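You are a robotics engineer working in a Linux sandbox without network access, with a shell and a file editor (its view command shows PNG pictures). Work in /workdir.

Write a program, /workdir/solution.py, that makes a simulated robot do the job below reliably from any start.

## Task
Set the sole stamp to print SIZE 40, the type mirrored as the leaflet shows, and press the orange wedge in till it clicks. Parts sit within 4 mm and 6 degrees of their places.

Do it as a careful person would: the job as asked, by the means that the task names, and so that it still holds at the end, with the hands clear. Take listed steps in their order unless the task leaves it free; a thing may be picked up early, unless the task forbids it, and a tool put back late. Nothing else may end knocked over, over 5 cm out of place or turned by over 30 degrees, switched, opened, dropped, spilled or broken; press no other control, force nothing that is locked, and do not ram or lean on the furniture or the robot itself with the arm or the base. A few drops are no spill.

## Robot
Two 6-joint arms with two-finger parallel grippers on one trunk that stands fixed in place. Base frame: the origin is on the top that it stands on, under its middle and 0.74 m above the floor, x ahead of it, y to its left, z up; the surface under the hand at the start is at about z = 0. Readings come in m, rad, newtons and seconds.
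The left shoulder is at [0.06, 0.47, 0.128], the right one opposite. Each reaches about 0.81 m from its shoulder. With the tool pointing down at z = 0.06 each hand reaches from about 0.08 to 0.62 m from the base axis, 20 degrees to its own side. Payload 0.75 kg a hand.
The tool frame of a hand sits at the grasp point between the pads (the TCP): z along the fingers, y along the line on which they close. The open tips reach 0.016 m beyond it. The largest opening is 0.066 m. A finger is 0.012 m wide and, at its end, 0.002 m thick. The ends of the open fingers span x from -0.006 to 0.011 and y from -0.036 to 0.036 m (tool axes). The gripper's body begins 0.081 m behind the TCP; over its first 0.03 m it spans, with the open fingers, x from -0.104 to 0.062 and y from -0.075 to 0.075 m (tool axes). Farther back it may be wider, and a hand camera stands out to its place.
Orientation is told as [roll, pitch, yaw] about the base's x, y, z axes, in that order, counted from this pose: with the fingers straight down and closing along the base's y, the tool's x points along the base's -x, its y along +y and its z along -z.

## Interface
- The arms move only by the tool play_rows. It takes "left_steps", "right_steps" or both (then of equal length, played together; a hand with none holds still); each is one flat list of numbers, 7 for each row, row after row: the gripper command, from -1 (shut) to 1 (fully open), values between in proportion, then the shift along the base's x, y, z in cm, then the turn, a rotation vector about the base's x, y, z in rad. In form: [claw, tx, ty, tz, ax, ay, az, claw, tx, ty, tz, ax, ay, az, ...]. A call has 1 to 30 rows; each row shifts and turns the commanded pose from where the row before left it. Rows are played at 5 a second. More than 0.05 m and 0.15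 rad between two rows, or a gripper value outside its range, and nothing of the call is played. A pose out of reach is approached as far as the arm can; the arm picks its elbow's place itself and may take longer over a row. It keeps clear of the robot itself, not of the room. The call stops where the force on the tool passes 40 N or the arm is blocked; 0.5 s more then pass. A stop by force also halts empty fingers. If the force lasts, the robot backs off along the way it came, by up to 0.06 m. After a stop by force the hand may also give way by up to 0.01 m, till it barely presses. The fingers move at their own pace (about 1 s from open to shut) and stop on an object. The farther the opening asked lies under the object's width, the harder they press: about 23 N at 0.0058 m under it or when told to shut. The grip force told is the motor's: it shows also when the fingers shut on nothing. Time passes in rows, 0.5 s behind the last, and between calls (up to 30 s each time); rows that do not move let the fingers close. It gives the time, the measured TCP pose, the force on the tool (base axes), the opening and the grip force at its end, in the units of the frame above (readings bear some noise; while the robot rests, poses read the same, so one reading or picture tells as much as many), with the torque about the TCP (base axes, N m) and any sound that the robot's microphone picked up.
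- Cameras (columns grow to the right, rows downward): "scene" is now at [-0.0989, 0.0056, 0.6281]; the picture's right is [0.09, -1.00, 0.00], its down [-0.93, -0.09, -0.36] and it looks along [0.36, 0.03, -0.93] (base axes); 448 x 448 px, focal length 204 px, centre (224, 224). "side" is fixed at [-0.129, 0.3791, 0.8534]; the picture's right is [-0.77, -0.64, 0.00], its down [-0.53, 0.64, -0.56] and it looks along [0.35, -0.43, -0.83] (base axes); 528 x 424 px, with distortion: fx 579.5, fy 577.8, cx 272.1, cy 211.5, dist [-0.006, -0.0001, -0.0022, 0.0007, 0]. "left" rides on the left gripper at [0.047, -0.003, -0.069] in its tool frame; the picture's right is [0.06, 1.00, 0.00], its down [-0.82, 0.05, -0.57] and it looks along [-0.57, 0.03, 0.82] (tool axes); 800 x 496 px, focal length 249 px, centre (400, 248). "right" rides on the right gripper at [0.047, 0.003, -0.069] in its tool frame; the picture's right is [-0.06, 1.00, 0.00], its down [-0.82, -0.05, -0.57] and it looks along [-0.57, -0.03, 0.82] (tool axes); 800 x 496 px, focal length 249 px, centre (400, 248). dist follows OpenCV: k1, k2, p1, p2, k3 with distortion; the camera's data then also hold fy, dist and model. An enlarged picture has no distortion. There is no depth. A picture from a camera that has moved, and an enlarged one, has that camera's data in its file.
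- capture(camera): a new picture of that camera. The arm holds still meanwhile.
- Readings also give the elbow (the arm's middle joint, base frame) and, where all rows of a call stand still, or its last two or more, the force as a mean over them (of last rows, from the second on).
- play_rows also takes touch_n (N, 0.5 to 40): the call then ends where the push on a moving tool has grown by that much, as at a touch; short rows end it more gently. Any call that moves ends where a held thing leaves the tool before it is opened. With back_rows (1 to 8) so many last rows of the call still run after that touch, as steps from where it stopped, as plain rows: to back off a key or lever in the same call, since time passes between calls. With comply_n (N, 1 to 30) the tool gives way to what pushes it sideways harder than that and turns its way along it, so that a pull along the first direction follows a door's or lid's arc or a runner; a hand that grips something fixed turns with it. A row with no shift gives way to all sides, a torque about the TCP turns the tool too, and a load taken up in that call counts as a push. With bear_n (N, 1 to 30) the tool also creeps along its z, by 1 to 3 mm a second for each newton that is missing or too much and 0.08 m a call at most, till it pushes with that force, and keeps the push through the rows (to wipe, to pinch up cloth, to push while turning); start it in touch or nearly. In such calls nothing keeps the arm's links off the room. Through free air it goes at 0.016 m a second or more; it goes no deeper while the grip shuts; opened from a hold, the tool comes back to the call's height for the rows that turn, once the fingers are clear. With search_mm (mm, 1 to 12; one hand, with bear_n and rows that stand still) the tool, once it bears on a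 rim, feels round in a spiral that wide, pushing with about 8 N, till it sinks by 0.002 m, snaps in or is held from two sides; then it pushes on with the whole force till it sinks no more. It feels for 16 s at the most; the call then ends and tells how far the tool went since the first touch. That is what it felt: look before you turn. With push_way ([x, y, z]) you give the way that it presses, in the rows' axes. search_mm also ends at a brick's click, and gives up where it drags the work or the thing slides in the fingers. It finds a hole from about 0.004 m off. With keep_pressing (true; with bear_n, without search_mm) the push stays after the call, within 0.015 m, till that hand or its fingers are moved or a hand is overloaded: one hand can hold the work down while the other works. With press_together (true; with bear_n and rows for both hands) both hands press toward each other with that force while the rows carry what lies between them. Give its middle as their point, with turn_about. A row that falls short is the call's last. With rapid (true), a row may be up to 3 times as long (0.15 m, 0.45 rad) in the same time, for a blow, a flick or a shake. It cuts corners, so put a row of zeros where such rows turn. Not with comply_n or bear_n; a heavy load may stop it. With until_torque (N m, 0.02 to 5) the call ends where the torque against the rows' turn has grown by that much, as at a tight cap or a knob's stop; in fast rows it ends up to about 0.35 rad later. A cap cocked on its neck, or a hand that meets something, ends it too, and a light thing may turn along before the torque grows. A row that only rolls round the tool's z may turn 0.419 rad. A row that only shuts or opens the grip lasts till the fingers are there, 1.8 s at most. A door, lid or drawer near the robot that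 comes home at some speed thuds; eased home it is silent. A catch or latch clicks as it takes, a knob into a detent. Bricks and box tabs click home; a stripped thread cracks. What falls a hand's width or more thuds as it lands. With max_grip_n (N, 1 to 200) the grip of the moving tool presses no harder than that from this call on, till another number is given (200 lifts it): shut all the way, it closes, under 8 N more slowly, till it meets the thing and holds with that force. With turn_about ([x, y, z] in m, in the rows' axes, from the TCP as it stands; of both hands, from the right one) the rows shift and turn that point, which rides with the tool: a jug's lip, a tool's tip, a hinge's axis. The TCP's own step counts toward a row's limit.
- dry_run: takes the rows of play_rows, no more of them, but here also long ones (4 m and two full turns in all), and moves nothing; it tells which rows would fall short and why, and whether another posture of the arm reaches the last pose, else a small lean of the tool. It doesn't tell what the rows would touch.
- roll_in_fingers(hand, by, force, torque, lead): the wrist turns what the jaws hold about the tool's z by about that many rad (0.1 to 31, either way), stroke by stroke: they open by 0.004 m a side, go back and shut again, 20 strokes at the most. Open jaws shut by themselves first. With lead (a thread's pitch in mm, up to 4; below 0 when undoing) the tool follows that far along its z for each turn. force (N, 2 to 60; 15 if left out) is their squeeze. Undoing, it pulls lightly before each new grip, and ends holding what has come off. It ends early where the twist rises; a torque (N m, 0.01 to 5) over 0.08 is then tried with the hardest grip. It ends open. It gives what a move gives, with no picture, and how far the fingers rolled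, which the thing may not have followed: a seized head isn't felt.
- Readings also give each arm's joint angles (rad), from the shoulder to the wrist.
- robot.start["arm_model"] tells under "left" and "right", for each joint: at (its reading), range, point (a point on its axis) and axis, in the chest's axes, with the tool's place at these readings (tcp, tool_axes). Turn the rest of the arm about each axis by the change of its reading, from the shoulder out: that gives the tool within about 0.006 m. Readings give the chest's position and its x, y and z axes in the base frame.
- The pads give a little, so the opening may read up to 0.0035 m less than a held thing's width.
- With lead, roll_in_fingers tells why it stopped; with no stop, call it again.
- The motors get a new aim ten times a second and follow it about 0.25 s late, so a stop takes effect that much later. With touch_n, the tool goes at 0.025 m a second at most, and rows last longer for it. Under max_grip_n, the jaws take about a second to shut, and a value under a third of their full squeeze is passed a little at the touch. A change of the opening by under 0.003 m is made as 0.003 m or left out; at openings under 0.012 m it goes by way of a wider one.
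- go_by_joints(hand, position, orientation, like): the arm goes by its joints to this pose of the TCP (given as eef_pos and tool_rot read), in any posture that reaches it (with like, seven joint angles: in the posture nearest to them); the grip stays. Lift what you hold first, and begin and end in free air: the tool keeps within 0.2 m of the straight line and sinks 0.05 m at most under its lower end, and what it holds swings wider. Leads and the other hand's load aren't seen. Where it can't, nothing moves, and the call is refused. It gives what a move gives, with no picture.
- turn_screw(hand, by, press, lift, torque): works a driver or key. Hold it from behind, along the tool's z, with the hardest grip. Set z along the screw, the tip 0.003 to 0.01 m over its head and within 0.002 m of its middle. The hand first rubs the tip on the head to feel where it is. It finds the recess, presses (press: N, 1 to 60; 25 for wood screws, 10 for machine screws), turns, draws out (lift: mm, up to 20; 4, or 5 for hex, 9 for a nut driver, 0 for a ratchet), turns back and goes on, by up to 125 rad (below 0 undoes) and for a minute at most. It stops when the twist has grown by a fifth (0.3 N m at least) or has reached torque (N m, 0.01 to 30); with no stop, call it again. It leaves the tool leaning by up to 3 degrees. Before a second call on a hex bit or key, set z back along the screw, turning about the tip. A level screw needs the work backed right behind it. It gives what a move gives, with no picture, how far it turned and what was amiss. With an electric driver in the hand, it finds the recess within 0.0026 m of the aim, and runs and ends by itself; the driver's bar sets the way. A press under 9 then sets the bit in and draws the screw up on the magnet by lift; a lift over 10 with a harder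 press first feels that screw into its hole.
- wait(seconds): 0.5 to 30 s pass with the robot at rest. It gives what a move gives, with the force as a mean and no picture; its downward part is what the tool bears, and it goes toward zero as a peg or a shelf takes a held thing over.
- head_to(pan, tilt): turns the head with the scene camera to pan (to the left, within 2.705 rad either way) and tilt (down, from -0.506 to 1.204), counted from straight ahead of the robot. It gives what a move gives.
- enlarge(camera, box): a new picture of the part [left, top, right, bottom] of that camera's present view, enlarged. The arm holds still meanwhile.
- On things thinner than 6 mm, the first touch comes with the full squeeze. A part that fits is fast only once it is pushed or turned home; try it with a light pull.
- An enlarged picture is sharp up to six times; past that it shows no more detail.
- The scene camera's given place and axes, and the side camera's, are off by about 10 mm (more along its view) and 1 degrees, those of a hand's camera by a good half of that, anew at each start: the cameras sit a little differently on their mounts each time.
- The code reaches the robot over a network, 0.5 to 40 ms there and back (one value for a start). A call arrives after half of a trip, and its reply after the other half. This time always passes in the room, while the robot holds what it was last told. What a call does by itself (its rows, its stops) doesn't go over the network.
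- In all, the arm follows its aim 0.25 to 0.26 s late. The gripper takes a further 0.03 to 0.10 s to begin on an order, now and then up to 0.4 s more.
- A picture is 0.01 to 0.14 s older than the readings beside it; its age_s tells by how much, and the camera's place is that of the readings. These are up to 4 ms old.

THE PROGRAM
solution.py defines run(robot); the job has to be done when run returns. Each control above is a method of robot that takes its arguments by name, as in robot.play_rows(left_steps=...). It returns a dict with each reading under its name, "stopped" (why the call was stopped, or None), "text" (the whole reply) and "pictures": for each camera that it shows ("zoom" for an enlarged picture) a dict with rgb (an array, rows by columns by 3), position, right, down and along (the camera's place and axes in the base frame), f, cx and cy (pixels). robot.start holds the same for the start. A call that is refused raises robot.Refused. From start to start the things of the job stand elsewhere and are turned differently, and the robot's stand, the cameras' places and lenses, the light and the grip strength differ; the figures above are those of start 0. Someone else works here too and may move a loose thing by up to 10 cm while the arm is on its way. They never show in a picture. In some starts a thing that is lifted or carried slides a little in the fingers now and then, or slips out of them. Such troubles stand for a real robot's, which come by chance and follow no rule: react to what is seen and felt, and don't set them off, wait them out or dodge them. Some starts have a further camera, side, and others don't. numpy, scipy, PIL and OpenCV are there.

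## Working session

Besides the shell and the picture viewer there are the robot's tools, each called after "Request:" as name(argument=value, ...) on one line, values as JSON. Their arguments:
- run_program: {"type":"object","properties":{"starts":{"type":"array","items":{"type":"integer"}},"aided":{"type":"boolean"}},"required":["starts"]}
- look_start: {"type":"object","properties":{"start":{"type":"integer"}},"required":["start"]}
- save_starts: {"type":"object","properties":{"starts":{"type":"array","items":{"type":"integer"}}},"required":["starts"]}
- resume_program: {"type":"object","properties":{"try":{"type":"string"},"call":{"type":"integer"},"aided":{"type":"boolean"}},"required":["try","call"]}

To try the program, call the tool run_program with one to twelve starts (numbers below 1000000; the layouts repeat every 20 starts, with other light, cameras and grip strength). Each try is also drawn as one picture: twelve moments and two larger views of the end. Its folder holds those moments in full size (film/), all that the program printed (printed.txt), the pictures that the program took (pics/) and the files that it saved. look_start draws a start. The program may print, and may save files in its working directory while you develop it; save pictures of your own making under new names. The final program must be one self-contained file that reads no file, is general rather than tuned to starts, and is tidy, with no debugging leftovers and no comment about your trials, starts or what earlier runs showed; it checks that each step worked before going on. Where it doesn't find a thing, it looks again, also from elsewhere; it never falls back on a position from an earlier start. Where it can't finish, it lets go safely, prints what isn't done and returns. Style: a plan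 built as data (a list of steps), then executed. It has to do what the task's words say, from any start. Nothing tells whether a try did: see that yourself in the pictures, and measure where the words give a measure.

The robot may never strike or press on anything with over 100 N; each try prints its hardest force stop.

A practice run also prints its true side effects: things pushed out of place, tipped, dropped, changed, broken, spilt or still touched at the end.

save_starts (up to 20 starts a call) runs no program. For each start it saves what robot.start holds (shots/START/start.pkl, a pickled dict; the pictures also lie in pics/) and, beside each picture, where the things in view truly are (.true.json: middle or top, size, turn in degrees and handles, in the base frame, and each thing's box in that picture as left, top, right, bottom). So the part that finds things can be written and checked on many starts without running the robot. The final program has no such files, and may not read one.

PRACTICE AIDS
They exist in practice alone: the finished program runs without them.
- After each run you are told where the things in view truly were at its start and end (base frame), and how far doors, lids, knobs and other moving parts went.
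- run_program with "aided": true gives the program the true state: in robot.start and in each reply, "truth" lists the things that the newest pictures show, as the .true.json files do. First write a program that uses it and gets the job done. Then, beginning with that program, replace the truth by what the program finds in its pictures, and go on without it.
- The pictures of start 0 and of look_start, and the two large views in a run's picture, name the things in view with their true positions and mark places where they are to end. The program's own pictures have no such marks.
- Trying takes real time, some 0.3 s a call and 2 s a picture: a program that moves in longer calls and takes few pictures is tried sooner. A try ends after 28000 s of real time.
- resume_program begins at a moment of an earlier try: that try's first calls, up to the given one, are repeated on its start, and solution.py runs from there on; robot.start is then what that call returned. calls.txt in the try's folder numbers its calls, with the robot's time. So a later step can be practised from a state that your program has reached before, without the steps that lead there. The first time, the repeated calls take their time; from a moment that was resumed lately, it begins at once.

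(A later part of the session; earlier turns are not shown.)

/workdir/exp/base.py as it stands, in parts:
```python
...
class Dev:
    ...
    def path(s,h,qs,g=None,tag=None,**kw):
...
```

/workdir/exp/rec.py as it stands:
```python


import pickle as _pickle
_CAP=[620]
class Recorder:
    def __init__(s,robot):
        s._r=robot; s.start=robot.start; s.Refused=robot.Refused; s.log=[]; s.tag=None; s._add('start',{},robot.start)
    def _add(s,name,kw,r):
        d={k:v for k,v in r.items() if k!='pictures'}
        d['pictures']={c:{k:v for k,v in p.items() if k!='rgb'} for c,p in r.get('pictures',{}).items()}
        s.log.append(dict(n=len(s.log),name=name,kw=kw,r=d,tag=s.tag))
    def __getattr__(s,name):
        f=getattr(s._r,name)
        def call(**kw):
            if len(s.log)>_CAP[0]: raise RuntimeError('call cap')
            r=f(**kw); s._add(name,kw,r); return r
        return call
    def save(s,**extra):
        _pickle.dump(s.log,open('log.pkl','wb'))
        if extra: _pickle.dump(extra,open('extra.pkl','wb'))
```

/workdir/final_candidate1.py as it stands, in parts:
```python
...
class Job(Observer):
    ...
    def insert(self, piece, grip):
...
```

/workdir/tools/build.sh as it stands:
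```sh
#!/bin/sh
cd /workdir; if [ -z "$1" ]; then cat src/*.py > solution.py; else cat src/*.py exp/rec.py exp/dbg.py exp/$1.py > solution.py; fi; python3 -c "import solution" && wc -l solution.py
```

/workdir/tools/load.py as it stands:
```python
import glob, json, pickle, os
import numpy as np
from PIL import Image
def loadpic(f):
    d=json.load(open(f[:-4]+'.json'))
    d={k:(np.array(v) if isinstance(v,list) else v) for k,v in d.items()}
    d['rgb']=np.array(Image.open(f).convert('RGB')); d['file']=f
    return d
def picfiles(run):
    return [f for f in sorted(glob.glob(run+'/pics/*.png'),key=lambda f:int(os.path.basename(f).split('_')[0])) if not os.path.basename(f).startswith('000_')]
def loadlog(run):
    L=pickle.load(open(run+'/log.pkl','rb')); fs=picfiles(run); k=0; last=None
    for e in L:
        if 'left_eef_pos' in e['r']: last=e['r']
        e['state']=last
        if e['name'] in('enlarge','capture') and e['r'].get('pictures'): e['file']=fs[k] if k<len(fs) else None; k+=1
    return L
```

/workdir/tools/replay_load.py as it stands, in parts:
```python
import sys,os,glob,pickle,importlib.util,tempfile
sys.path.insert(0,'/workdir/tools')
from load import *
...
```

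Request:
run_program(starts=[148,149,150,151,152,153,154,155,156,157,158,159])

```text
start 148: the program ran to its end; ended at 616 s after 268 calls; force stops 0; side effects: none; picture: runs/041_start148/film.png
truly, at the start (base frame, m): type holder middle [0.361, 0.042, 0.014], turned 109.0 degrees; letter z type middle [0.414, -0.163, 0.021], turned 179.0 degrees; letter s type middle [0.33, -0.093, 0.021], turned 59.0 degrees; letter e type middle [0.257, -0.259, 0.021], turned -92.0 degrees; letter i type middle [0.346, -0.217, 0.021], turned 58.0 degrees; figure four type middle [0.305, 0.27, 0.021], turned -90.0 degrees; figure nought type middle [0.218, 0.287, 0.011], turned 86.0 degrees; type spacer middle [0.361, 0.395, 0.012], turned -77.0 degrees; lock wedge middle [0.331, 0.214, 0.016], turned -139.0 degrees; figure seven type middle [0.377, 0.27, 0.021], turned -90.0 degrees; letter l type middle [0.305, -0.17, 0.021], turned -90.0 degrees; letter r type middle [0.377, -0.17, 0.021], turned -90.0 degrees; figure board middle [0.335, 0.27, 0.004], turned -90.0 degrees; letter board middle [0.335, -0.17, 0.004], turned -90.0 degrees; figure three type middle [0.305, 0.324, 0.021], turned -90.0 degrees; stamp leaflet middle [0.601, 0.088, 0.133], turned -90.0 degrees
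truly, at the end (base frame, m): type holder middle [0.361, 0.042, 0.014], turned 109.0 degrees; letter z type middle [0.374, 0.053, 0.029], turned -71.0 degrees; letter s type middle [0.365, 0.079, 0.029], turned 109.0 degrees; letter e type middle [0.379, 0.038, 0.029], turned 109.0 degrees; letter i type middle [0.369, 0.066, 0.029], turned 109.0 degrees; figure four type middle [0.387, 0.013, 0.029], turned 109.0 degrees; figure nought type middle [0.393, -0.003, 0.029], turned -71.0 degrees; type spacer middle [0.383, 0.027, 0.028], turned -71.0 degrees; lock wedge middle [0.359, 0.097, 0.033], turned -71.0 degrees; figure three type middle [0.305, 0.324, 0.021], turned -90.0 degrees; figure board middle [0.335, 0.27, 0.004], turned -90.0 degrees; figure seven type middle [0.377, 0.27, 0.021], turned -90.0 degrees; letter l type middle [0.305, -0.17, 0.021], turned -90.0 degrees; letter board middle [0.335, -0.17, 0.004], turned -90.0 degrees; letter r type middle [0.377, -0.17, 0.021], turned -90.0 degrees
Done: the type is set and the wedge has clicked in.

start 149: the program ran to its end; ended at 767 s after 326 calls; force stops 0; side effects: none; picture: runs/041_start149/film.png
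truly, at the start (base frame, m): type holder middle [0.351, -0.049, 0.014], turned -172.0 degrees; letter z type middle [0.319, -0.387, 0.009], turned -10.0 degrees; letter s type middle [0.407, -0.329, 0.021], turned -53.0 degrees; letter e type middle [0.447, -0.272, 0.007], turned 171.0 degrees; letter i type middle [0.364, -0.184, 0.021], turned 171.0 degrees; figure four type middle [0.303, 0.293, 0.01], turned 20.0 degrees; figure nought type middle [0.388, 0.052, 0.011], turned -166.0 degrees; type spacer middle [0.329, 0.299, 0.012], turned -39.0 degrees; lock wedge middle [0.266, 0.131, 0.016], turned -85.0 degrees; figure seven type middle [0.377, 0.17, 0.021], turned -90.0 degrees; figure board middle [0.335, 0.17, 0.004], turned -90.0 degrees; figure three type middle [0.305, 0.224, 0.021], turned -90.0 degrees; stamp leaflet middle [0.588, 0.018, 0.133], turned -84.0 degrees; letter l type middle [0.305, -0.27, 0.021], turned -90.0 degrees; letter r type middle [0.377, -0.27, 0.021], turned -90.0 degrees; letter board middle [0.335, -0.27, 0.004], turned -90.0 degrees
truly, at the end (base frame, m): type holder middle [0.351, -0.049, 0.014], turned -172.0 degrees; letter z type middle [0.343, -0.034, 0.029], turned 8.0 degrees; letter s type middle [0.315, -0.038, 0.029], turned 8.0 degrees; letter e type middle [0.358, -0.033, 0.029], turned -172.0 degrees; letter i type middle [0.329, -0.036, 0.029], turned 8.0 degrees; figure four type middle [0.384, -0.029, 0.029], turned -172.0 degrees; figure nought type middle [0.401, -0.027, 0.029], turned -172.0 degrees; type spacer middle [0.37, -0.031, 0.028], turned 8.0 degrees; lock wedge middle [0.297, -0.041, 0.033], turned 8.0 degrees; letter l type middle [0.305, -0.27, 0.021], turned -90.0 degrees; letter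 board middle [0.335, -0.27, 0.004], turned -90.0 degrees; letter r type middle [0.377, -0.27, 0.021], turned -90.0 degrees; figure three type middle [0.305, 0.224, 0.021], turned -90.0 degrees; figure board middle [0.335, 0.17, 0.004], turned -90.0 degrees; figure seven type middle [0.377, 0.17, 0.021], turned -90.0 degrees; folded blue t-shirt middle [0.304, 0.738, 0.037], turned -89.0 degrees
Done: the type is set and the wedge has clicked in.

start 150: the program ran to its end; ended at 693 s after 287 calls; force stops 0; side effects: none; picture: runs/041_start150/film.png
truly, at the start (base frame, m): type holder middle [0.264, 0.0, 0.014], turned -83.0 degrees; letter z type middle [0.225, -0.337, 0.009], turned 43.0 degrees; letter s type middle [0.228, -0.262, 0.021], turned -108.0 degrees; letter e type middle [0.118, -0.197, 0.007], turned -7.0 degrees; letter i type middle [0.187, -0.098, 0.006], turned -83.0 degrees; figure four type middle [0.254, 0.346, 0.013], turned -133.0 degrees; figure nought type middle [0.306, 0.298, 0.021], turned 88.0 degrees; type spacer middle [0.263, 0.298, 0.02], turned 68.0 degrees; lock wedge middle [0.165, 0.135, 0.016], turned -38.0 degrees; letter r type middle [0.277, -0.22, 0.021], turned -90.0 degrees; letter l type middle [0.205, -0.22, 0.021], turned -90.0 degrees; figure seven type middle [0.277, 0.22, 0.021], turned -90.0 degrees; letter board middle [0.235, -0.22, 0.004], turned -90.0 degrees; stamp leaflet middle [0.469, -0.016, 0.133], turned -88.0 degrees; figure board middle [0.235, 0.22, 0.004], turned -90.0 degrees; figure three type middle [0.205, 0.274, 0.021], turned -90.0 degrees
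truly, at the end (base frame, m): type holder middle [0.264, 0.0, 0.014], turned -83.0 degrees; letter z type middle [0.25, -0.008, 0.029], turned -83.0 degrees; letter s type middle [0.253, -0.035, 0.029], turned 97.0 degrees; letter e type middle [0.248, 0.008, 0.029], turned -83.0 degrees; letter i type middle [0.251, -0.022, 0.029], turned -83.0 degrees; figure four type middle [0.245, 0.034, 0.029], turned -83.0 degrees; figure nought type middle [0.242, 0.051, 0.029], turned -83.0 degrees; type spacer middle [0.246, 0.019, 0.028], turned -83.0 degrees; lock wedge middle [0.255, -0.053, 0.033], turned 96.0 degrees; figure three type middle [0.205, 0.274, 0.021], turned -90.0 degrees; letter l type middle [0.205, -0.22, 0.021], turned -90.0 degrees; figure seven type middle [0.277, 0.22, 0.021], turned -90.0 degrees; letter r type middle [0.277, -0.22, 0.021], turned -90.0 degrees; figure board middle [0.235, 0.22, 0.004], turned -90.0 degrees; letter board middle [0.235, -0.22, 0.004], turned -90.0 degrees; folded blue t-shirt middle [0.204, 0.788, 0.037], turned -89.0 degrees
Done: the type is set and the wedge has clicked in.

start 151: the program ran to its end; ended at 806 s after 340 calls; force stops 0; side effects: none; picture: runs/041_start151/film.png
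truly, at the start (base frame, m): type holder middle [0.21, -0.039, 0.014], turned 65.0 degrees; letter z type middle [0.192, -0.152, 0.011], turned -9.0 degrees; letter s type middle [0.316, -0.3, 0.021], turned 124.0 degrees; letter e type middle [0.217, -0.375, 0.011], turned -82.0 degrees; letter i type middle [0.118, -0.254, 0.011], turned 84.0 degrees; figure four type middle [0.211, 0.284, 0.011], turned -177.0 degrees; figure nought type middle [0.171, 0.168, 0.021], turned -70.0 degrees; type spacer middle [0.23, 0.189, 0.02], turned 95.0 degrees; lock wedge middle [0.332, 0.069, 0.011], turned -34.0 degrees; stamp leaflet middle [0.468, -0.058, 0.133], turned -93.0 degrees; figure seven type middle [0.277, 0.17, 0.021], turned -90.0 degrees; figure board middle [0.235, 0.17, 0.004], turned -90.0 degrees; letter r type middle [0.277, -0.27, 0.021], turned -90.0 degrees; figure three type middle [0.205, 0.224, 0.021], turned -90.0 degrees; letter board middle [0.235, -0.27, 0.004], turned -90.0 degrees; letter l type middle [0.205, -0.27, 0.021], turned -90.0 degrees
truly, at the end (base frame, m): type holder middle [0.21, -0.039, 0.014], turned 65.0 degrees; letter z type middle [0.227, -0.04, 0.029], turned 65.0 degrees; letter s type middle [0.238, -0.014, 0.029], turned 65.0 degrees; letter e type middle [0.22, -0.054, 0.029], turned 65.0 degrees; letter i type middle [0.233, -0.027, 0.029], turned -115.0 degrees; figure four type middle [0.209, -0.078, 0.029], turned 65.0 degrees; figure nought type middle [0.202, -0.093, 0.029], turned -115.0 degrees; type spacer middle [0.215, -0.065, 0.028], turned 65.0 degrees; lock wedge middle [0.246, 0.002, 0.033], turned -115.0 degrees; letter l type middle [0.205, -0.27, 0.021], turned -90.0 degrees; letter r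 type middle [0.277, -0.27, 0.021], turned -90.0 degrees; letter board middle [0.235, -0.27, 0.004], turned -90.0 degrees; figure three type middle [0.205, 0.224, 0.021], turned -90.0 degrees; figure seven type middle [0.277, 0.17, 0.021], turned -90.0 degrees; figure board middle [0.235, 0.17, 0.004], turned -90.0 degrees; folded blue t-shirt middle [0.204, 0.738, 0.037], turned -89.0 degrees
Done: the type is set and the wedge has clicked in.

start 152: the program ran to its end; ended at 846 s after 349 calls; force stops 0; side effects: none; picture: runs/041_start152/film.png
truly, at the start (base frame, m): type holder middle [0.147, -0.002, 0.014], turned 104.0 degrees; letter z type middle [0.189, -0.327, 0.009], turned 54.0 degrees; letter s type middle [0.251, -0.308, 0.021], turned 150.0 degrees; letter e type middle [0.194, -0.137, 0.021], turned 42.0 degrees; letter i type middle [0.09, -0.101, 0.006], turned -54.0 degrees; figure four type middle [0.193, 0.361, 0.013], turned 88.0 degrees; figure nought type middle [0.07, 0.16, 0.008], turned 115.0 degrees; type spacer middle [0.195, 0.334, 0.005], turned 169.0 degrees; lock wedge middle [0.265, 0.117, 0.012], turned -90.0 degrees; stamp leaflet middle [0.414, 0.0, 0.133], turned -95.0 degrees; figure seven type middle [0.227, 0.22, 0.021], turned -90.0 degrees; letter r type middle [0.227, -0.22, 0.021], turned -90.0 degrees; letter l type middle [0.155, -0.22, 0.021], turned -90.0 degrees; letter board middle [0.185, -0.22, 0.004], turned -90.0 degrees; figure board middle [0.185, 0.22, 0.004], turned -90.0 degrees; figure three type middle [0.155, 0.274, 0.021], turned -90.0 degrees
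truly, at the end (base frame, m): type holder middle [0.147, -0.002, 0.014], turned 104.0 degrees; letter z type middle [0.159, 0.008, 0.029], turned 105.0 degrees; letter s type middle [0.152, 0.035, 0.029], turned -75.0 degrees; letter e type middle [0.163, -0.007, 0.029], turned 105.0 degrees; letter i type middle [0.156, 0.022, 0.029], turned -75.0 degrees; figure four type middle [0.17, -0.033, 0.029], turned 105.0 degrees; figure nought type middle [0.174, -0.049, 0.029], turned 104.0 degrees; type spacer middle [0.166, -0.019, 0.028], turned 105.0 degrees; lock wedge middle [0.148, 0.053, 0.033], turned -75.0 degrees; figure three type middle [0.155, 0.274, 0.021], turned -90.0 degrees; figure seven type middle [0.227, 0.22, 0.021], turned -90.0 degrees; letter r type middle [0.227, -0.22, 0.021], turned -90.0 degrees; letter l type middle [0.155, -0.22, 0.021], turned -90.0 degrees; figure board middle [0.185, 0.22, 0.004], turned -90.0 degrees; letter board middle [0.185, -0.22, 0.004], turned -90.0 degrees; folded blue t-shirt middle [0.154, 0.788, 0.037], turned -89.0 degrees
Trouble: the right arm stopped: stopped in row 5 (right hand): the held thing left the tool; the commanded pose is now the measured one
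Done: the type is set and the wedge has clicked in.

start 153: the program ran to its end; ended at 850 s after 349 calls; force stops 0; side effects: none; picture: runs/041_start153/film.png
truly, at the start (base frame, m): type holder middle [0.296, 0.066, 0.014], turned 27.0 degrees; letter z type middle [0.325, -0.256, 0.021], turned 94.0 degrees; letter s type middle [0.301, -0.055, 0.008], turned -79.0 degrees; letter e type middle [0.227, -0.06, 0.007], turned -58.0 degrees; letter i type middle [0.382, -0.217, 0.013], turned 173.0 degrees; figure four type middle [0.221, 0.3, 0.021], turned -178.0 degrees; figure nought type middle [0.225, 0.181, 0.021], turned 38.0 degrees; type spacer middle [0.228, 0.394, 0.005], turned 79.0 degrees; lock wedge middle [0.31, 0.187, 0.016], turned -145.0 degrees; letter r type middle [0.327, -0.17, 0.021], turned -90.0 degrees; letter l type middle [0.255, -0.17, 0.021], turned -90.0 degrees; letter board middle [0.285, -0.17, 0.004], turned -90.0 degrees; figure seven type middle [0.327, 0.27, 0.021], turned -90.0 degrees; stamp leaflet middle [0.523, 0.162, 0.133], turned -92.0 degrees; figure board middle [0.285, 0.27, 0.004], turned -90.0 degrees; figure three type middle [0.255, 0.324, 0.021], turned -90.0 degrees
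truly, at the end (base frame, m): type holder middle [0.296, 0.066, 0.014], turned 27.0 degrees; letter z type middle [0.308, 0.055, 0.029], turned 27.0 degrees; letter s type middle [0.332, 0.068, 0.029], turned 27.0 degrees; letter e type middle [0.294, 0.048, 0.029], turned 27.0 degrees; letter i type middle [0.32, 0.061, 0.029], turned 27.0 degrees; figure four type middle [0.27, 0.036, 0.029], turned 27.0 degrees; figure nought type middle [0.255, 0.028, 0.029], turned 27.0 degrees; type spacer middle [0.283, 0.043, 0.028], turned 27.0 degrees; lock wedge middle [0.349, 0.075, 0.033], turned -153.0 degrees; figure three type middle [0.256, 0.322, 0.021], turned -90.0 degrees; figure seven type middle [0.328, 0.269, 0.021], turned -90.0 degrees; figure board middle [0.286, 0.268, 0.004], turned -90.0 degrees; letter l type middle [0.255, -0.17, 0.021], turned -90.0 degrees; letter r type middle [0.327, -0.17, 0.021], turned -90.0 degrees; letter board middle [0.285, -0.17, 0.004], turned -90.0 degrees; stamp leaflet middle [0.523, 0.162, 0.133], turned -92.0 degrees
Trouble: the E is not where it was
Done: the type is set and the wedge has clicked in.

start 154: the program ran to its end; ended at 787 s after 324 calls; force stops 0; side effects: none; picture: runs/041_start154/film.png
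truly, at the start (base frame, m): type holder middle [0.369, 0.01, 0.014], turned -97.0 degrees; letter z type middle [0.266, -0.243, 0.021], turned -30.0 degrees; letter s type middle [0.409, -0.162, 0.021], turned 77.0 degrees; letter e type middle [0.38, -0.105, 0.007], turned -119.0 degrees; letter i type middle [0.262, -0.171, 0.021], turned 105.0 degrees; figure four type middle [0.324, 0.337, 0.011], turned -179.0 degrees; figure nought type middle [0.414, 0.289, 0.021], turned -47.0 degrees; type spacer middle [0.294, 0.325, 0.005], turned 95.0 degrees; lock wedge middle [0.326, 0.138, 0.016], turned -72.0 degrees; figure seven type middle [0.377, 0.22, 0.021], turned -90.0 degrees; figure three type middle [0.305, 0.274, 0.021], turned -90.0 degrees; figure board middle [0.335, 0.22, 0.004], turned -90.0 degrees; letter l type middle [0.305, -0.22, 0.021], turned -90.0 degrees; letter r type middle [0.377, -0.22, 0.021], turned -90.0 degrees; letter board middle [0.335, -0.22, 0.004], turned -90.0 degrees; stamp leaflet middle [0.597, 0.032, 0.133], turned -82.0 degrees
truly, at the end (base frame, m): type holder middle [0.369, 0.01, 0.014], turned -97.0 degrees; letter z type middle [0.354, 0.006, 0.029], turned 83.0 degrees; letter s type middle [0.35, -0.021, 0.029], turned -97.0 degrees; letter e type middle [0.355, 0.021, 0.029], turned -97.0 degrees; letter i type middle [0.352, -0.008, 0.029], turned -97.0 degrees; figure four type middle [0.359, 0.048, 0.029], turned -97.0 degrees; figure nought type middle [0.36, 0.065, 0.029], turned 83.0 degrees; type spacer middle [0.357, 0.033, 0.028], turned -97.0 degrees; lock wedge middle [0.348, -0.04, 0.033], turned 83.0 degrees; figure three type middle [0.305, 0.274, 0.021], turned -90.0 degrees; letter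 l type middle [0.305, -0.22, 0.021], turned -90.0 degrees; letter board middle [0.335, -0.22, 0.004], turned -90.0 degrees; letter r type middle [0.377, -0.22, 0.021], turned -90.0 degrees; figure board middle [0.335, 0.22, 0.004], turned -90.0 degrees; figure seven type middle [0.377, 0.22, 0.021], turned -90.0 degrees; folded blue t-shirt middle [0.304, 0.788, 0.037], turned -89.0 degrees
Done: the type is set and the wedge has clicked in.

start 155: the program ran to its end; ended at 610 s after 264 calls; force stops 0; side effects: none; picture: runs/041_start155/film.png
truly, at the start (base frame, m): type holder middle [0.288, 0.064, 0.014], turned 83.0 degrees; letter z type middle [0.239, -0.288, 0.009], turned -138.0 degrees; letter s type middle [0.165, -0.119, 0.008], turned 53.0 degrees; letter e type middle [0.368, -0.181, 0.021], turned -9.0 degrees; letter i type middle [0.202, -0.217, 0.021], turned -65.0 degrees; figure four type middle [0.272, 0.4, 0.013], turned -65.0 degrees; figure nought type middle [0.234, 0.246, 0.021], turned 31.0 degrees; type spacer middle [0.314, 0.377, 0.012], turned -85.0 degrees; lock wedge middle [0.356, 0.318, 0.016], turned -162.0 degrees; letter r type middle [0.327, -0.17, 0.021], turned -90.0 degrees; letter l type middle [0.255, -0.17, 0.021], turned -90.0 degrees; letter board middle [0.285, -0.17, 0.004], turned -90.0 degrees; figure seven type middle [0.327, 0.27, 0.021], turned -90.0 degrees; stamp leaflet middle [0.551, -0.012, 0.133], turned -88.0 degrees; figure three type middle [0.255, 0.324, 0.021], turned -90.0 degrees; figure board middle [0.285, 0.27, 0.004], turned -90.0 degrees
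truly, at the end (base frame, m): type holder middle [0.288, 0.064, 0.014], turned 83.0 degrees; letter z type middle [0.304, 0.068, 0.029], turned 83.0 degrees; letter s type middle [0.307, 0.096, 0.029], turned 83.0 degrees; letter e type middle [0.302, 0.053, 0.029], turned 83.0 degrees; letter i type middle [0.305, 0.082, 0.029], turned -97.0 degrees; figure four type middle [0.299, 0.027, 0.029], turned 83.0 degrees; figure nought type middle [0.297, 0.01, 0.029], turned 83.0 degrees; type spacer middle [0.301, 0.041, 0.028], turned -97.0 degrees; lock wedge middle [0.309, 0.114, 0.033], turned -97.0 degrees; figure three type middle [0.255, 0.324, 0.021], turned -90.0 degrees; figure seven type middle [0.327, 0.27, 0.021], turned -90.0 degrees; figure board middle [0.285, 0.27, 0.004], turned -90.0 degrees; letter l type middle [0.255, -0.17, 0.021], turned -90.0 degrees; letter r type middle [0.327, -0.17, 0.021], turned -90.0 degrees; letter board middle [0.285, -0.17, 0.004], turned -90.0 degrees
Done: the type is set and the wedge has clicked in.

start 156: the program ran to its end; ended at 647 s after 272 calls; force stops 0; side effects: none; picture: runs/041_start156/film.png
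truly, at the start (base frame, m): type holder middle [0.179, 0.055, 0.014], turned -162.0 degrees; letter z type middle [0.222, -0.085, 0.021], turned -9.0 degrees; letter s type middle [0.194, -0.217, 0.021], turned -18.0 degrees; letter e type middle [0.112, -0.063, 0.007], turned 75.0 degrees; letter i type middle [0.24, -0.211, 0.021], turned 73.0 degrees; figure four type middle [0.218, 0.385, 0.013], turned -176.0 degrees; figure nought type middle [0.13, 0.248, 0.021], turned -15.0 degrees; type spacer middle [0.102, 0.326, 0.02], turned -112.0 degrees; lock wedge middle [0.285, 0.174, 0.011], turned -6.0 degrees; stamp leaflet middle [0.453, 0.116, 0.133], turned -87.0 degrees; letter r type middle [0.227, -0.17, 0.021], turned -90.0 degrees; figure seven type middle [0.227, 0.27, 0.021], turned -90.0 degrees; letter board middle [0.185, -0.17, 0.004], turned -90.0 degrees; letter l type middle [0.155, -0.17, 0.021], turned -90.0 degrees; figure board middle [0.185, 0.27, 0.004], turned -90.0 degrees; figure three type middle [0.155, 0.324, 0.021], turned -90.0 degrees
truly, at the end (base frame, m): type holder middle [0.179, 0.055, 0.014], turned -162.0 degrees; letter z type middle [0.169, 0.068, 0.029], turned 18.0 degrees; letter s type middle [0.143, 0.058, 0.029], turned -161.0 degrees; letter e type middle [0.183, 0.073, 0.029], turned -162.0 degrees; letter i type middle [0.155, 0.063, 0.029], turned -162.0 degrees; figure four type middle [0.209, 0.08, 0.029], turned -162.0 degrees; figure nought type middle [0.225, 0.086, 0.029], turned 18.0 degrees; type spacer middle [0.195, 0.076, 0.028], turned -162.0 degrees; lock wedge middle [0.125, 0.053, 0.033], turned 18.0 degrees; figure three type middle [0.155, 0.324, 0.021], turned -90.0 degrees; figure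 seven type middle [0.227, 0.27, 0.021], turned -90.0 degrees; figure board middle [0.185, 0.27, 0.004], turned -90.0 degrees; letter r type middle [0.227, -0.17, 0.021], turned -90.0 degrees; letter l type middle [0.155, -0.17, 0.021], turned -90.0 degrees; letter board middle [0.185, -0.17, 0.004], turned -90.0 degrees; stamp leaflet middle [0.453, 0.116, 0.133], turned -87.0 degrees
Done: the type is set and the wedge has clicked in.

start 157: the program ran to its end; ended at 901 s after 362 calls; force stops 0; side effects: none; picture: runs/041_start157/film.png
truly, at the start (base frame, m): type holder middle [0.378, -0.008, 0.014], turned -107.0 degrees; letter z type middle [0.346, -0.267, 0.021], turned -79.0 degrees; letter s type middle [0.265, -0.111, 0.008], turned -26.0 degrees; letter e type middle [0.377, -0.166, 0.021], turned -90.0 degrees; letter i type middle [0.438, -0.202, 0.006], turned 77.0 degrees; figure four type middle [0.362, 0.345, 0.013], turned 121.0 degrees; figure nought type middle [0.337, 0.162, 0.021], turned -81.0 degrees; type spacer middle [0.351, 0.299, 0.02], turned 155.0 degrees; lock wedge middle [0.42, 0.3, 0.016], turned 1.0 degrees; figure seven type middle [0.377, 0.22, 0.021], turned -90.0 degrees; figure board middle [0.335, 0.22, 0.004], turned -90.0 degrees; figure three type middle [0.305, 0.274, 0.021], turned -90.0 degrees; letter l type middle [0.305, -0.22, 0.021], turned -90.0 degrees; letter r type middle [0.377, -0.22, 0.021], turned -90.0 degrees; letter board middle [0.335, -0.22, 0.004], turned -90.0 degrees; stamp leaflet middle [0.596, -0.031, 0.133], turned -86.0 degrees
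truly, at the end (base frame, m): type holder middle [0.378, -0.008, 0.014], turned -107.0 degrees; letter z type middle [0.362, -0.009, 0.029], turned 74.0 degrees; letter s type middle [0.354, -0.036, 0.029], turned 74.0 degrees; letter e type middle [0.367, 0.005, 0.029], turned -107.0 degrees; letter i type middle [0.358, -0.023, 0.029], turned 74.0 degrees; figure four type middle [0.374, 0.031, 0.029], turned -107.0 degrees; figure nought type middle [0.379, 0.047, 0.029], turned 73.0 degrees; type spacer middle [0.37, 0.017, 0.028], turned 73.0 degrees; lock wedge middle [0.349, -0.053, 0.033], turned -105.0 degrees; figure three type middle [0.305, 0.274, 0.021], turned -90.0 degrees; letter l type middle [0.305, -0.22, 0.021], turned -90.0 degrees; figure board middle [0.335, 0.22, 0.004], turned -90.0 degrees; figure seven type middle [0.377, 0.22, 0.021], turned -90.0 degrees; letter board middle [0.335, -0.22, 0.004], turned -90.0 degrees; letter r type middle [0.377, -0.22, 0.021], turned -90.0 degrees; folded blue t-shirt middle [0.304, 0.788, 0.037], turned -89.0 degrees
Trouble: the left arm stopped: stopped in row 6 (left hand): the held thing left the tool; the commanded pose is now the measured one
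Trouble: the right arm stopped: stopped in row 9 (right hand): the held thing left the tool; the commanded pose is now the measured one
Done: the type is set and the wedge has clicked in.

start 158: the program ran to its end; ended at 1318 s after 589 calls; force stops 0; side effects: none; picture: runs/041_start158/film.png
truly, at the start (base frame, m): type holder middle [0.34, 0.077, 0.014], turned -18.0 degrees; letter z type middle [0.274, -0.252, 0.021], turned 121.0 degrees; letter s type middle [0.367, -0.243, 0.021], turned -46.0 degrees; letter e type middle [0.438, -0.196, 0.007], turned 77.0 degrees; letter i type middle [0.442, -0.103, 0.011], turned 87.0 degrees; figure four type middle [0.341, 0.381, 0.013], turned -93.0 degrees; figure nought type middle [0.36, 0.217, 0.021], turned 28.0 degrees; type spacer middle [0.256, 0.312, 0.02], turned -126.0 degrees; lock wedge middle [0.238, 0.211, 0.012], turned -180.0 degrees; letter l type middle [0.305, -0.17, 0.021], turned -90.0 degrees; figure seven type middle [0.377, 0.27, 0.021], turned -90.0 degrees; letter r type middle [0.377, -0.17, 0.021], turned -90.0 degrees; letter board middle [0.335, -0.17, 0.004], turned -90.0 degrees; figure board middle [0.335, 0.27, 0.004], turned -90.0 degrees; figure three type middle [0.305, 0.324, 0.021], turned -90.0 degrees; stamp leaflet middle [0.568, 0.057, 0.133], turned -94.0 degrees
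truly, at the end (base frame, m): type holder middle [0.34, 0.077, 0.014], turned -18.0 degrees; letter z type middle [0.341, 0.061, 0.029], turned 162.0 degrees; letter s type middle [0.369, 0.052, 0.029], turned -18.0 degrees; letter e type middle [0.327, 0.066, 0.029], turned -18.0 degrees; letter i type middle [0.355, 0.057, 0.029], turned 162.0 degrees; figure four type middle [0.301, 0.074, 0.029], turned -18.0 degrees; figure nought type middle [0.285, 0.08, 0.029], turned -18.0 degrees; type spacer middle [0.315, 0.07, 0.028], turned 162.0 degrees; lock wedge middle [0.385, 0.047, 0.033], turned 162.0 degrees; figure three type middle [0.305, 0.324, 0.021], turned -90.0 degrees; figure board middle [0.335, 0.27, 0.004], turned -90.0 degrees; figure seven type middle [0.377, 0.27, 0.021], turned -90.0 degrees; letter l type middle [0.304, -0.17, 0.021], turned -90.0 degrees; letter board middle [0.334, -0.169, 0.004], turned -90.0 degrees; letter r type middle [0.376, -0.169, 0.021], turned -90.0 degrees
Trouble: the left arm stopped: stopped in row 7 (left hand): the held thing left the tool; the commanded pose is now the measured one
Trouble: the fingers met something on their way down to the E
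Trouble: the S does not enter the slot
Trouble: the left arm stopped: stopped in row 6 (left hand): the held thing left the tool; the commanded pose is now the measured one
Trouble: no way to grip the Z
Done: the type is set and the wedge has clicked in.

start 159: the program ran to its end; ended at 962 s after 433 calls; force stops 0; side effects: none; picture: runs/041_start159/film.png
truly, at the start (base frame, m): type holder middle [0.306, 0.044, 0.014], turned 137.0 degrees; letter z type middle [0.211, -0.202, 0.021], turned -170.0 degrees; letter s type middle [0.263, -0.212, 0.021], turned -77.0 degrees; letter e type middle [0.369, -0.187, 0.021], turned -127.0 degrees; letter i type middle [0.325, -0.131, 0.021], turned 29.0 degrees; figure four type middle [0.313, 0.321, 0.021], turned 155.0 degrees; figure nought type middle [0.369, 0.261, 0.021], turned 122.0 degrees; type spacer middle [0.203, 0.273, 0.02], turned -28.0 degrees; lock wedge middle [0.293, 0.209, 0.016], turned -67.0 degrees; figure seven type middle [0.327, 0.27, 0.021], turned -90.0 degrees; figure board middle [0.285, 0.27, 0.004], turned -90.0 degrees; stamp leaflet middle [0.559, 0.085, 0.133], turned -93.0 degrees; letter l type middle [0.255, -0.17, 0.021], turned -90.0 degrees; letter r type middle [0.327, -0.17, 0.021], turned -90.0 degrees; figure three type middle [0.255, 0.324, 0.021], turned -90.0 degrees; letter board middle [0.285, -0.17, 0.004], turned -90.0 degrees
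truly, at the end (base frame, m): type holder middle [0.307, 0.044, 0.014], turned 137.0 degrees; letter z type middle [0.313, 0.059, 0.029], turned -44.0 degrees; letter s type middle [0.292, 0.078, 0.029], turned -44.0 degrees; letter e type middle [0.323, 0.048, 0.029], turned 137.0 degrees; letter i type middle [0.302, 0.068, 0.029], turned 136.0 degrees; figure four type middle [0.343, 0.03, 0.029], turned 137.0 degrees; figure nought type middle [0.355, 0.018, 0.029], turned 137.0 degrees; type spacer middle [0.332, 0.04, 0.028], turned -43.0 degrees; lock wedge middle [0.279, 0.09, 0.033], turned 136.0 degrees; figure three type middle [0.255, 0.324, 0.021], turned -90.0 degrees; figure seven type middle [0.327, 0.27, 0.021], turned -90.0 degrees; figure board middle [0.285, 0.27, 0.004], turned -90.0 degrees; letter l type middle [0.255, -0.17, 0.021], turned -90.0 degrees; letter r type middle [0.327, -0.17, 0.021], turned -90.0 degrees; letter board middle [0.285, -0.17, 0.004], turned -90.0 degrees
Trouble: the I has slid too far in the fingers
Trouble: the left arm stopped: stopped in row 1 (left hand): the held thing left the tool; the commanded pose is now the measured one
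Trouble: the wedge does not enter the slot
Trouble: no way to take the Z out again
Done: the type is set and the wedge has clicked in.
```

```bash
cd /workdir; cat tools/ends.py; python3 tools/ends.py 041; ls runs/041_start158; head -30 runs/041_start158/calls.txt | cut -c1-200
```

```text
import sys,glob,numpy as np,cv2
from PIL import Image
ims=[]
for r in sorted(glob.glob('/workdir/runs/%s_*'%sys.argv[1])):
    f=sorted(glob.glob(r+'/pics/*zoom*.png'),key=lambda f:int(f.split('/')[-1].split('_')[0]))[-1]
    im=cv2.resize(np.array(Image.open(f).convert('RGB')),(480,298),interpolation=cv2.INTER_AREA)
    cv2.putText(im,r[-3:],(4,18),0,0.6,(255,0,255),2); ims.append(im)
while len(ims)%3: ims.append(0*ims[0])
Image.fromarray(np.vstack([np.hstack(ims[i:i+3]) for i in range(0,len(ims),3)])).save('/tmp/a.png')
calls.txt
film
film.png
pics
printed.txt
solution.py
1 3.6 s play_rows
2 8.1 s play_rows
3 9.2 s head_to
4 9.2 s capture
5 9.2 s enlarge
6 13.5 s play_rows
7 13.5 s enlarge
8 21.6 s play_rows
9 24.9 s play_rows
10 24.9 s enlarge
11 32.3 s play_rows
12 38.8 s play_rows
13 40.1 s play_rows
14 40.1 s enlarge
15 44.1 s play_rows
16 44.1 s enlarge
17 51.2 s play_rows
18 52.3 s play_rows
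19 52.4 s enlarge
20 59.5 s play_rows
21 60.6 s play_rows
22 60.6 s enlarge
23 62.9 s play_rows
24 62.9 s enlarge
25 71.6 s play_rows
26 75.9 s play_rows
27 80.6 s play_rows
28 80.7 s enlarge
29 88.3 s play_rows
30 94.9 s play_rows
```

View /tmp/a.png

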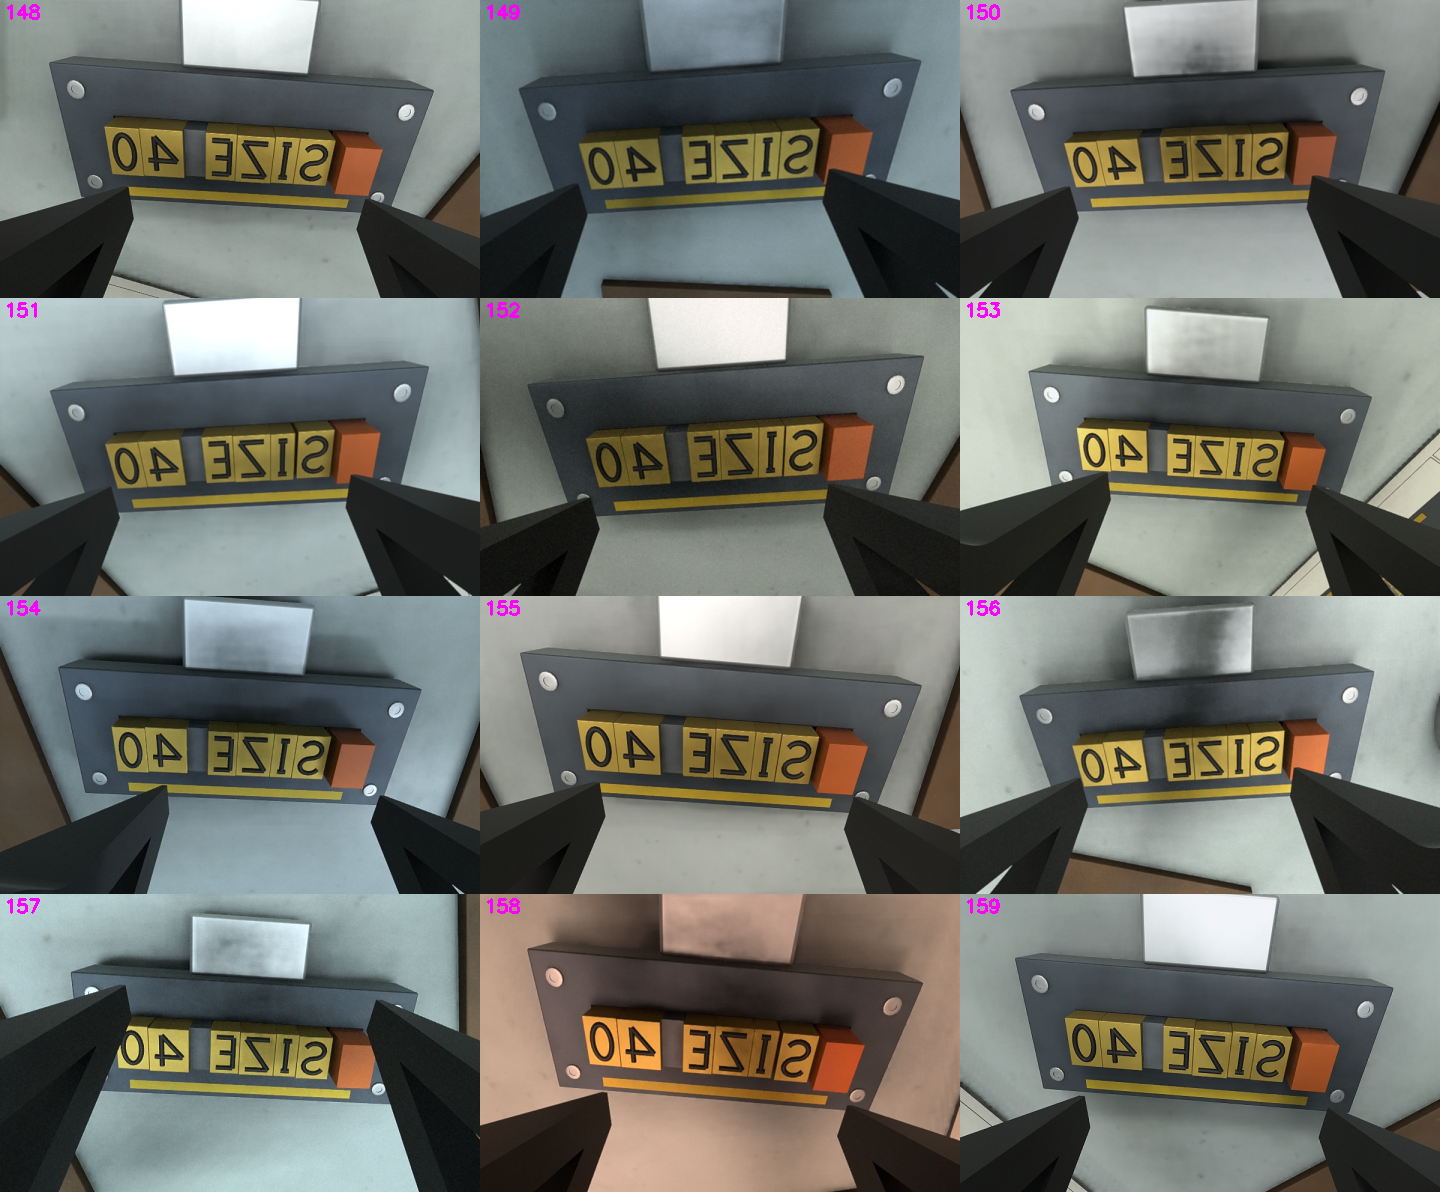

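```bash
cd /workdir; cat > tools/sheet.py <<'EOF'
import sys,glob,numpy as np,cv2
sys.path.insert(0,'/workdir/tools')
from load import *
run=sys.argv[1]; lo,hi=int(sys.argv[2]),int(sys.argv[3]); cols=int(sys.argv[4]) if len(sys.argv)>4 else 6
calls=[int(l.split()[0]) for l in open(run+'/calls.txt') if l.split()[-1] in('enlarge','capture')]
w=1800//cols; h=w*496//800; ims=[]
for n,f in zip(calls,picfiles(run)):
    if lo<=n<=hi:
        im=Image.open(f).convert('RGB'); im.thumbnail((w,h)); a=np.zeros((h,w,3),'u1'); a[:im.size[1],:im.size[0]]=im
        cv2.putText(a,str(n),(4,18),0,0.6,(255,0,255),2); ims.append(a)
while len(ims)%cols: ims.append(0*ims[0])
Image.fromarray(np.vstack([np.hstack(ims[i:i+cols]) for i in range(0,len(ims),cols)])).save(sys.argv[5] if len(sys.argv)>5 else '/tmp/a.png'); print(len(ims))
EOF
python3 tools/sheet.py runs/041_start159 160 433 8
```

```text
64
```

View /tmp/a.png

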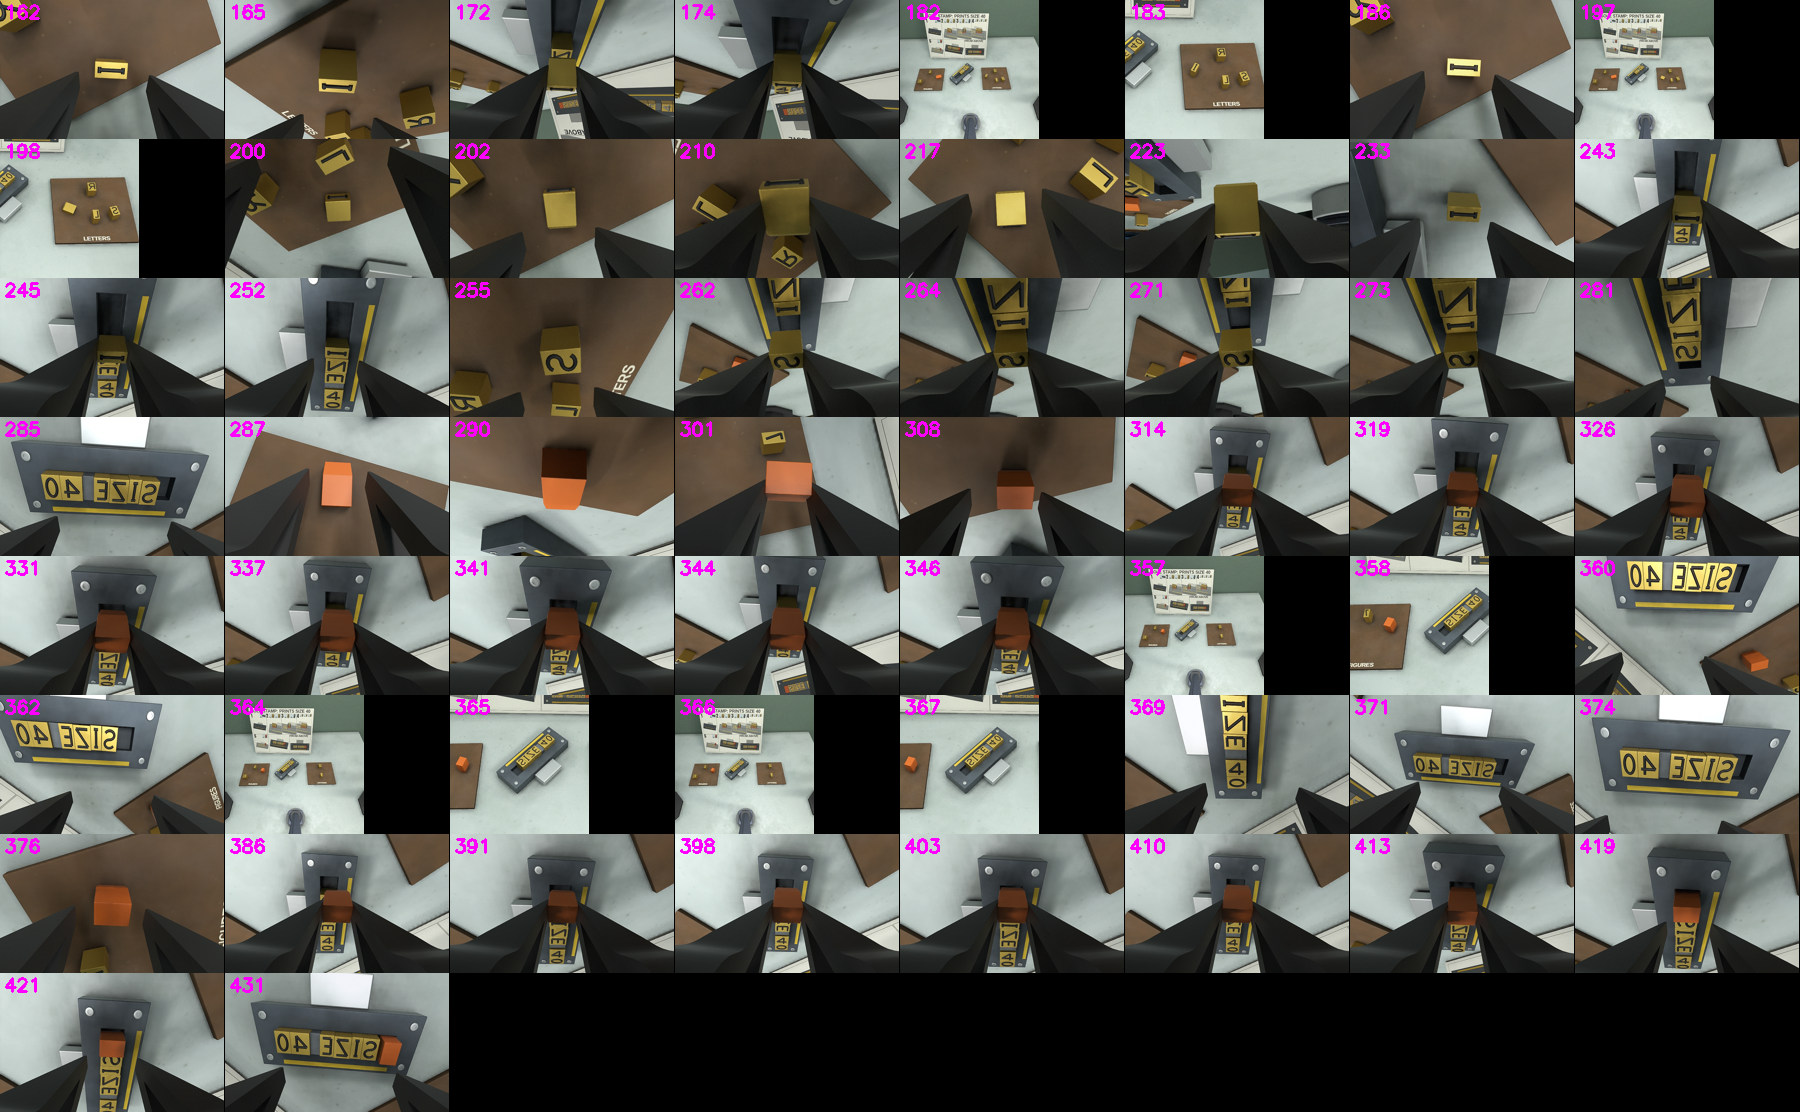

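```bash
cd /workdir; python3 tools/sheet.py runs/041_start158 230 600 9
```

```text
72
```

View /tmp/a.png

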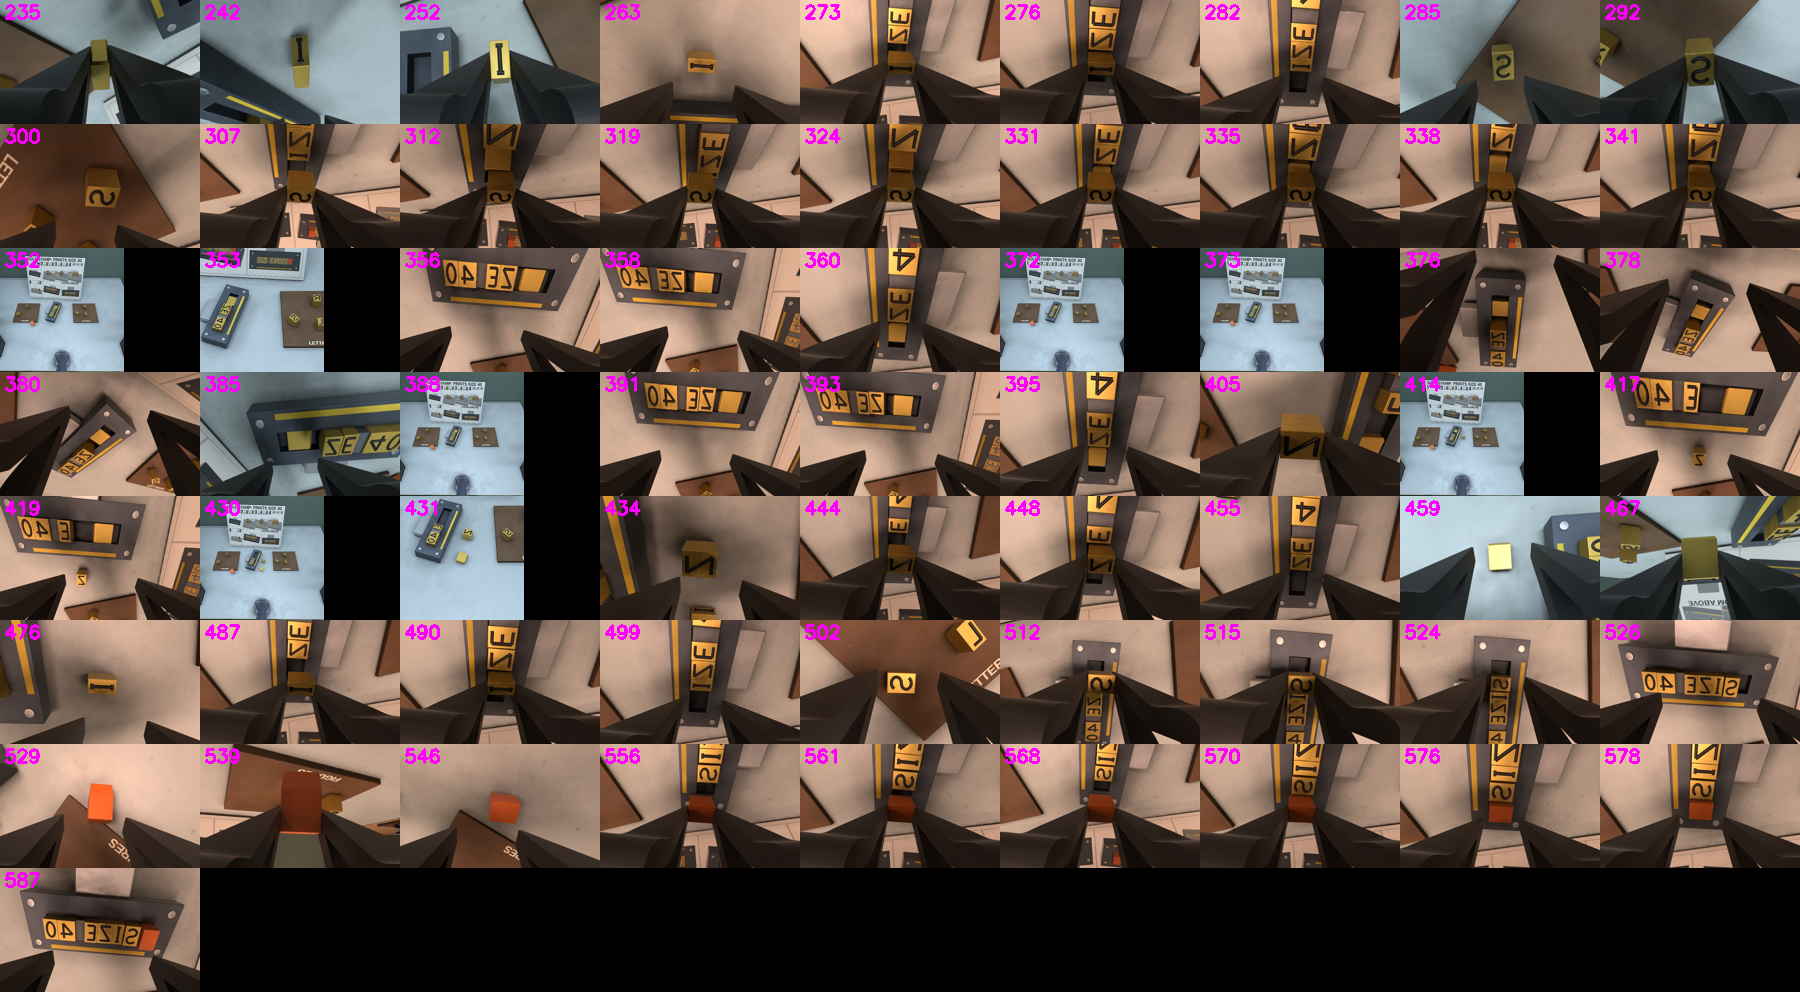

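```bash
cd /workdir
rm -rf src_bak12; cp -r src src_bak12; tools/build.sh e6
```

```text
2547 solution.py
```

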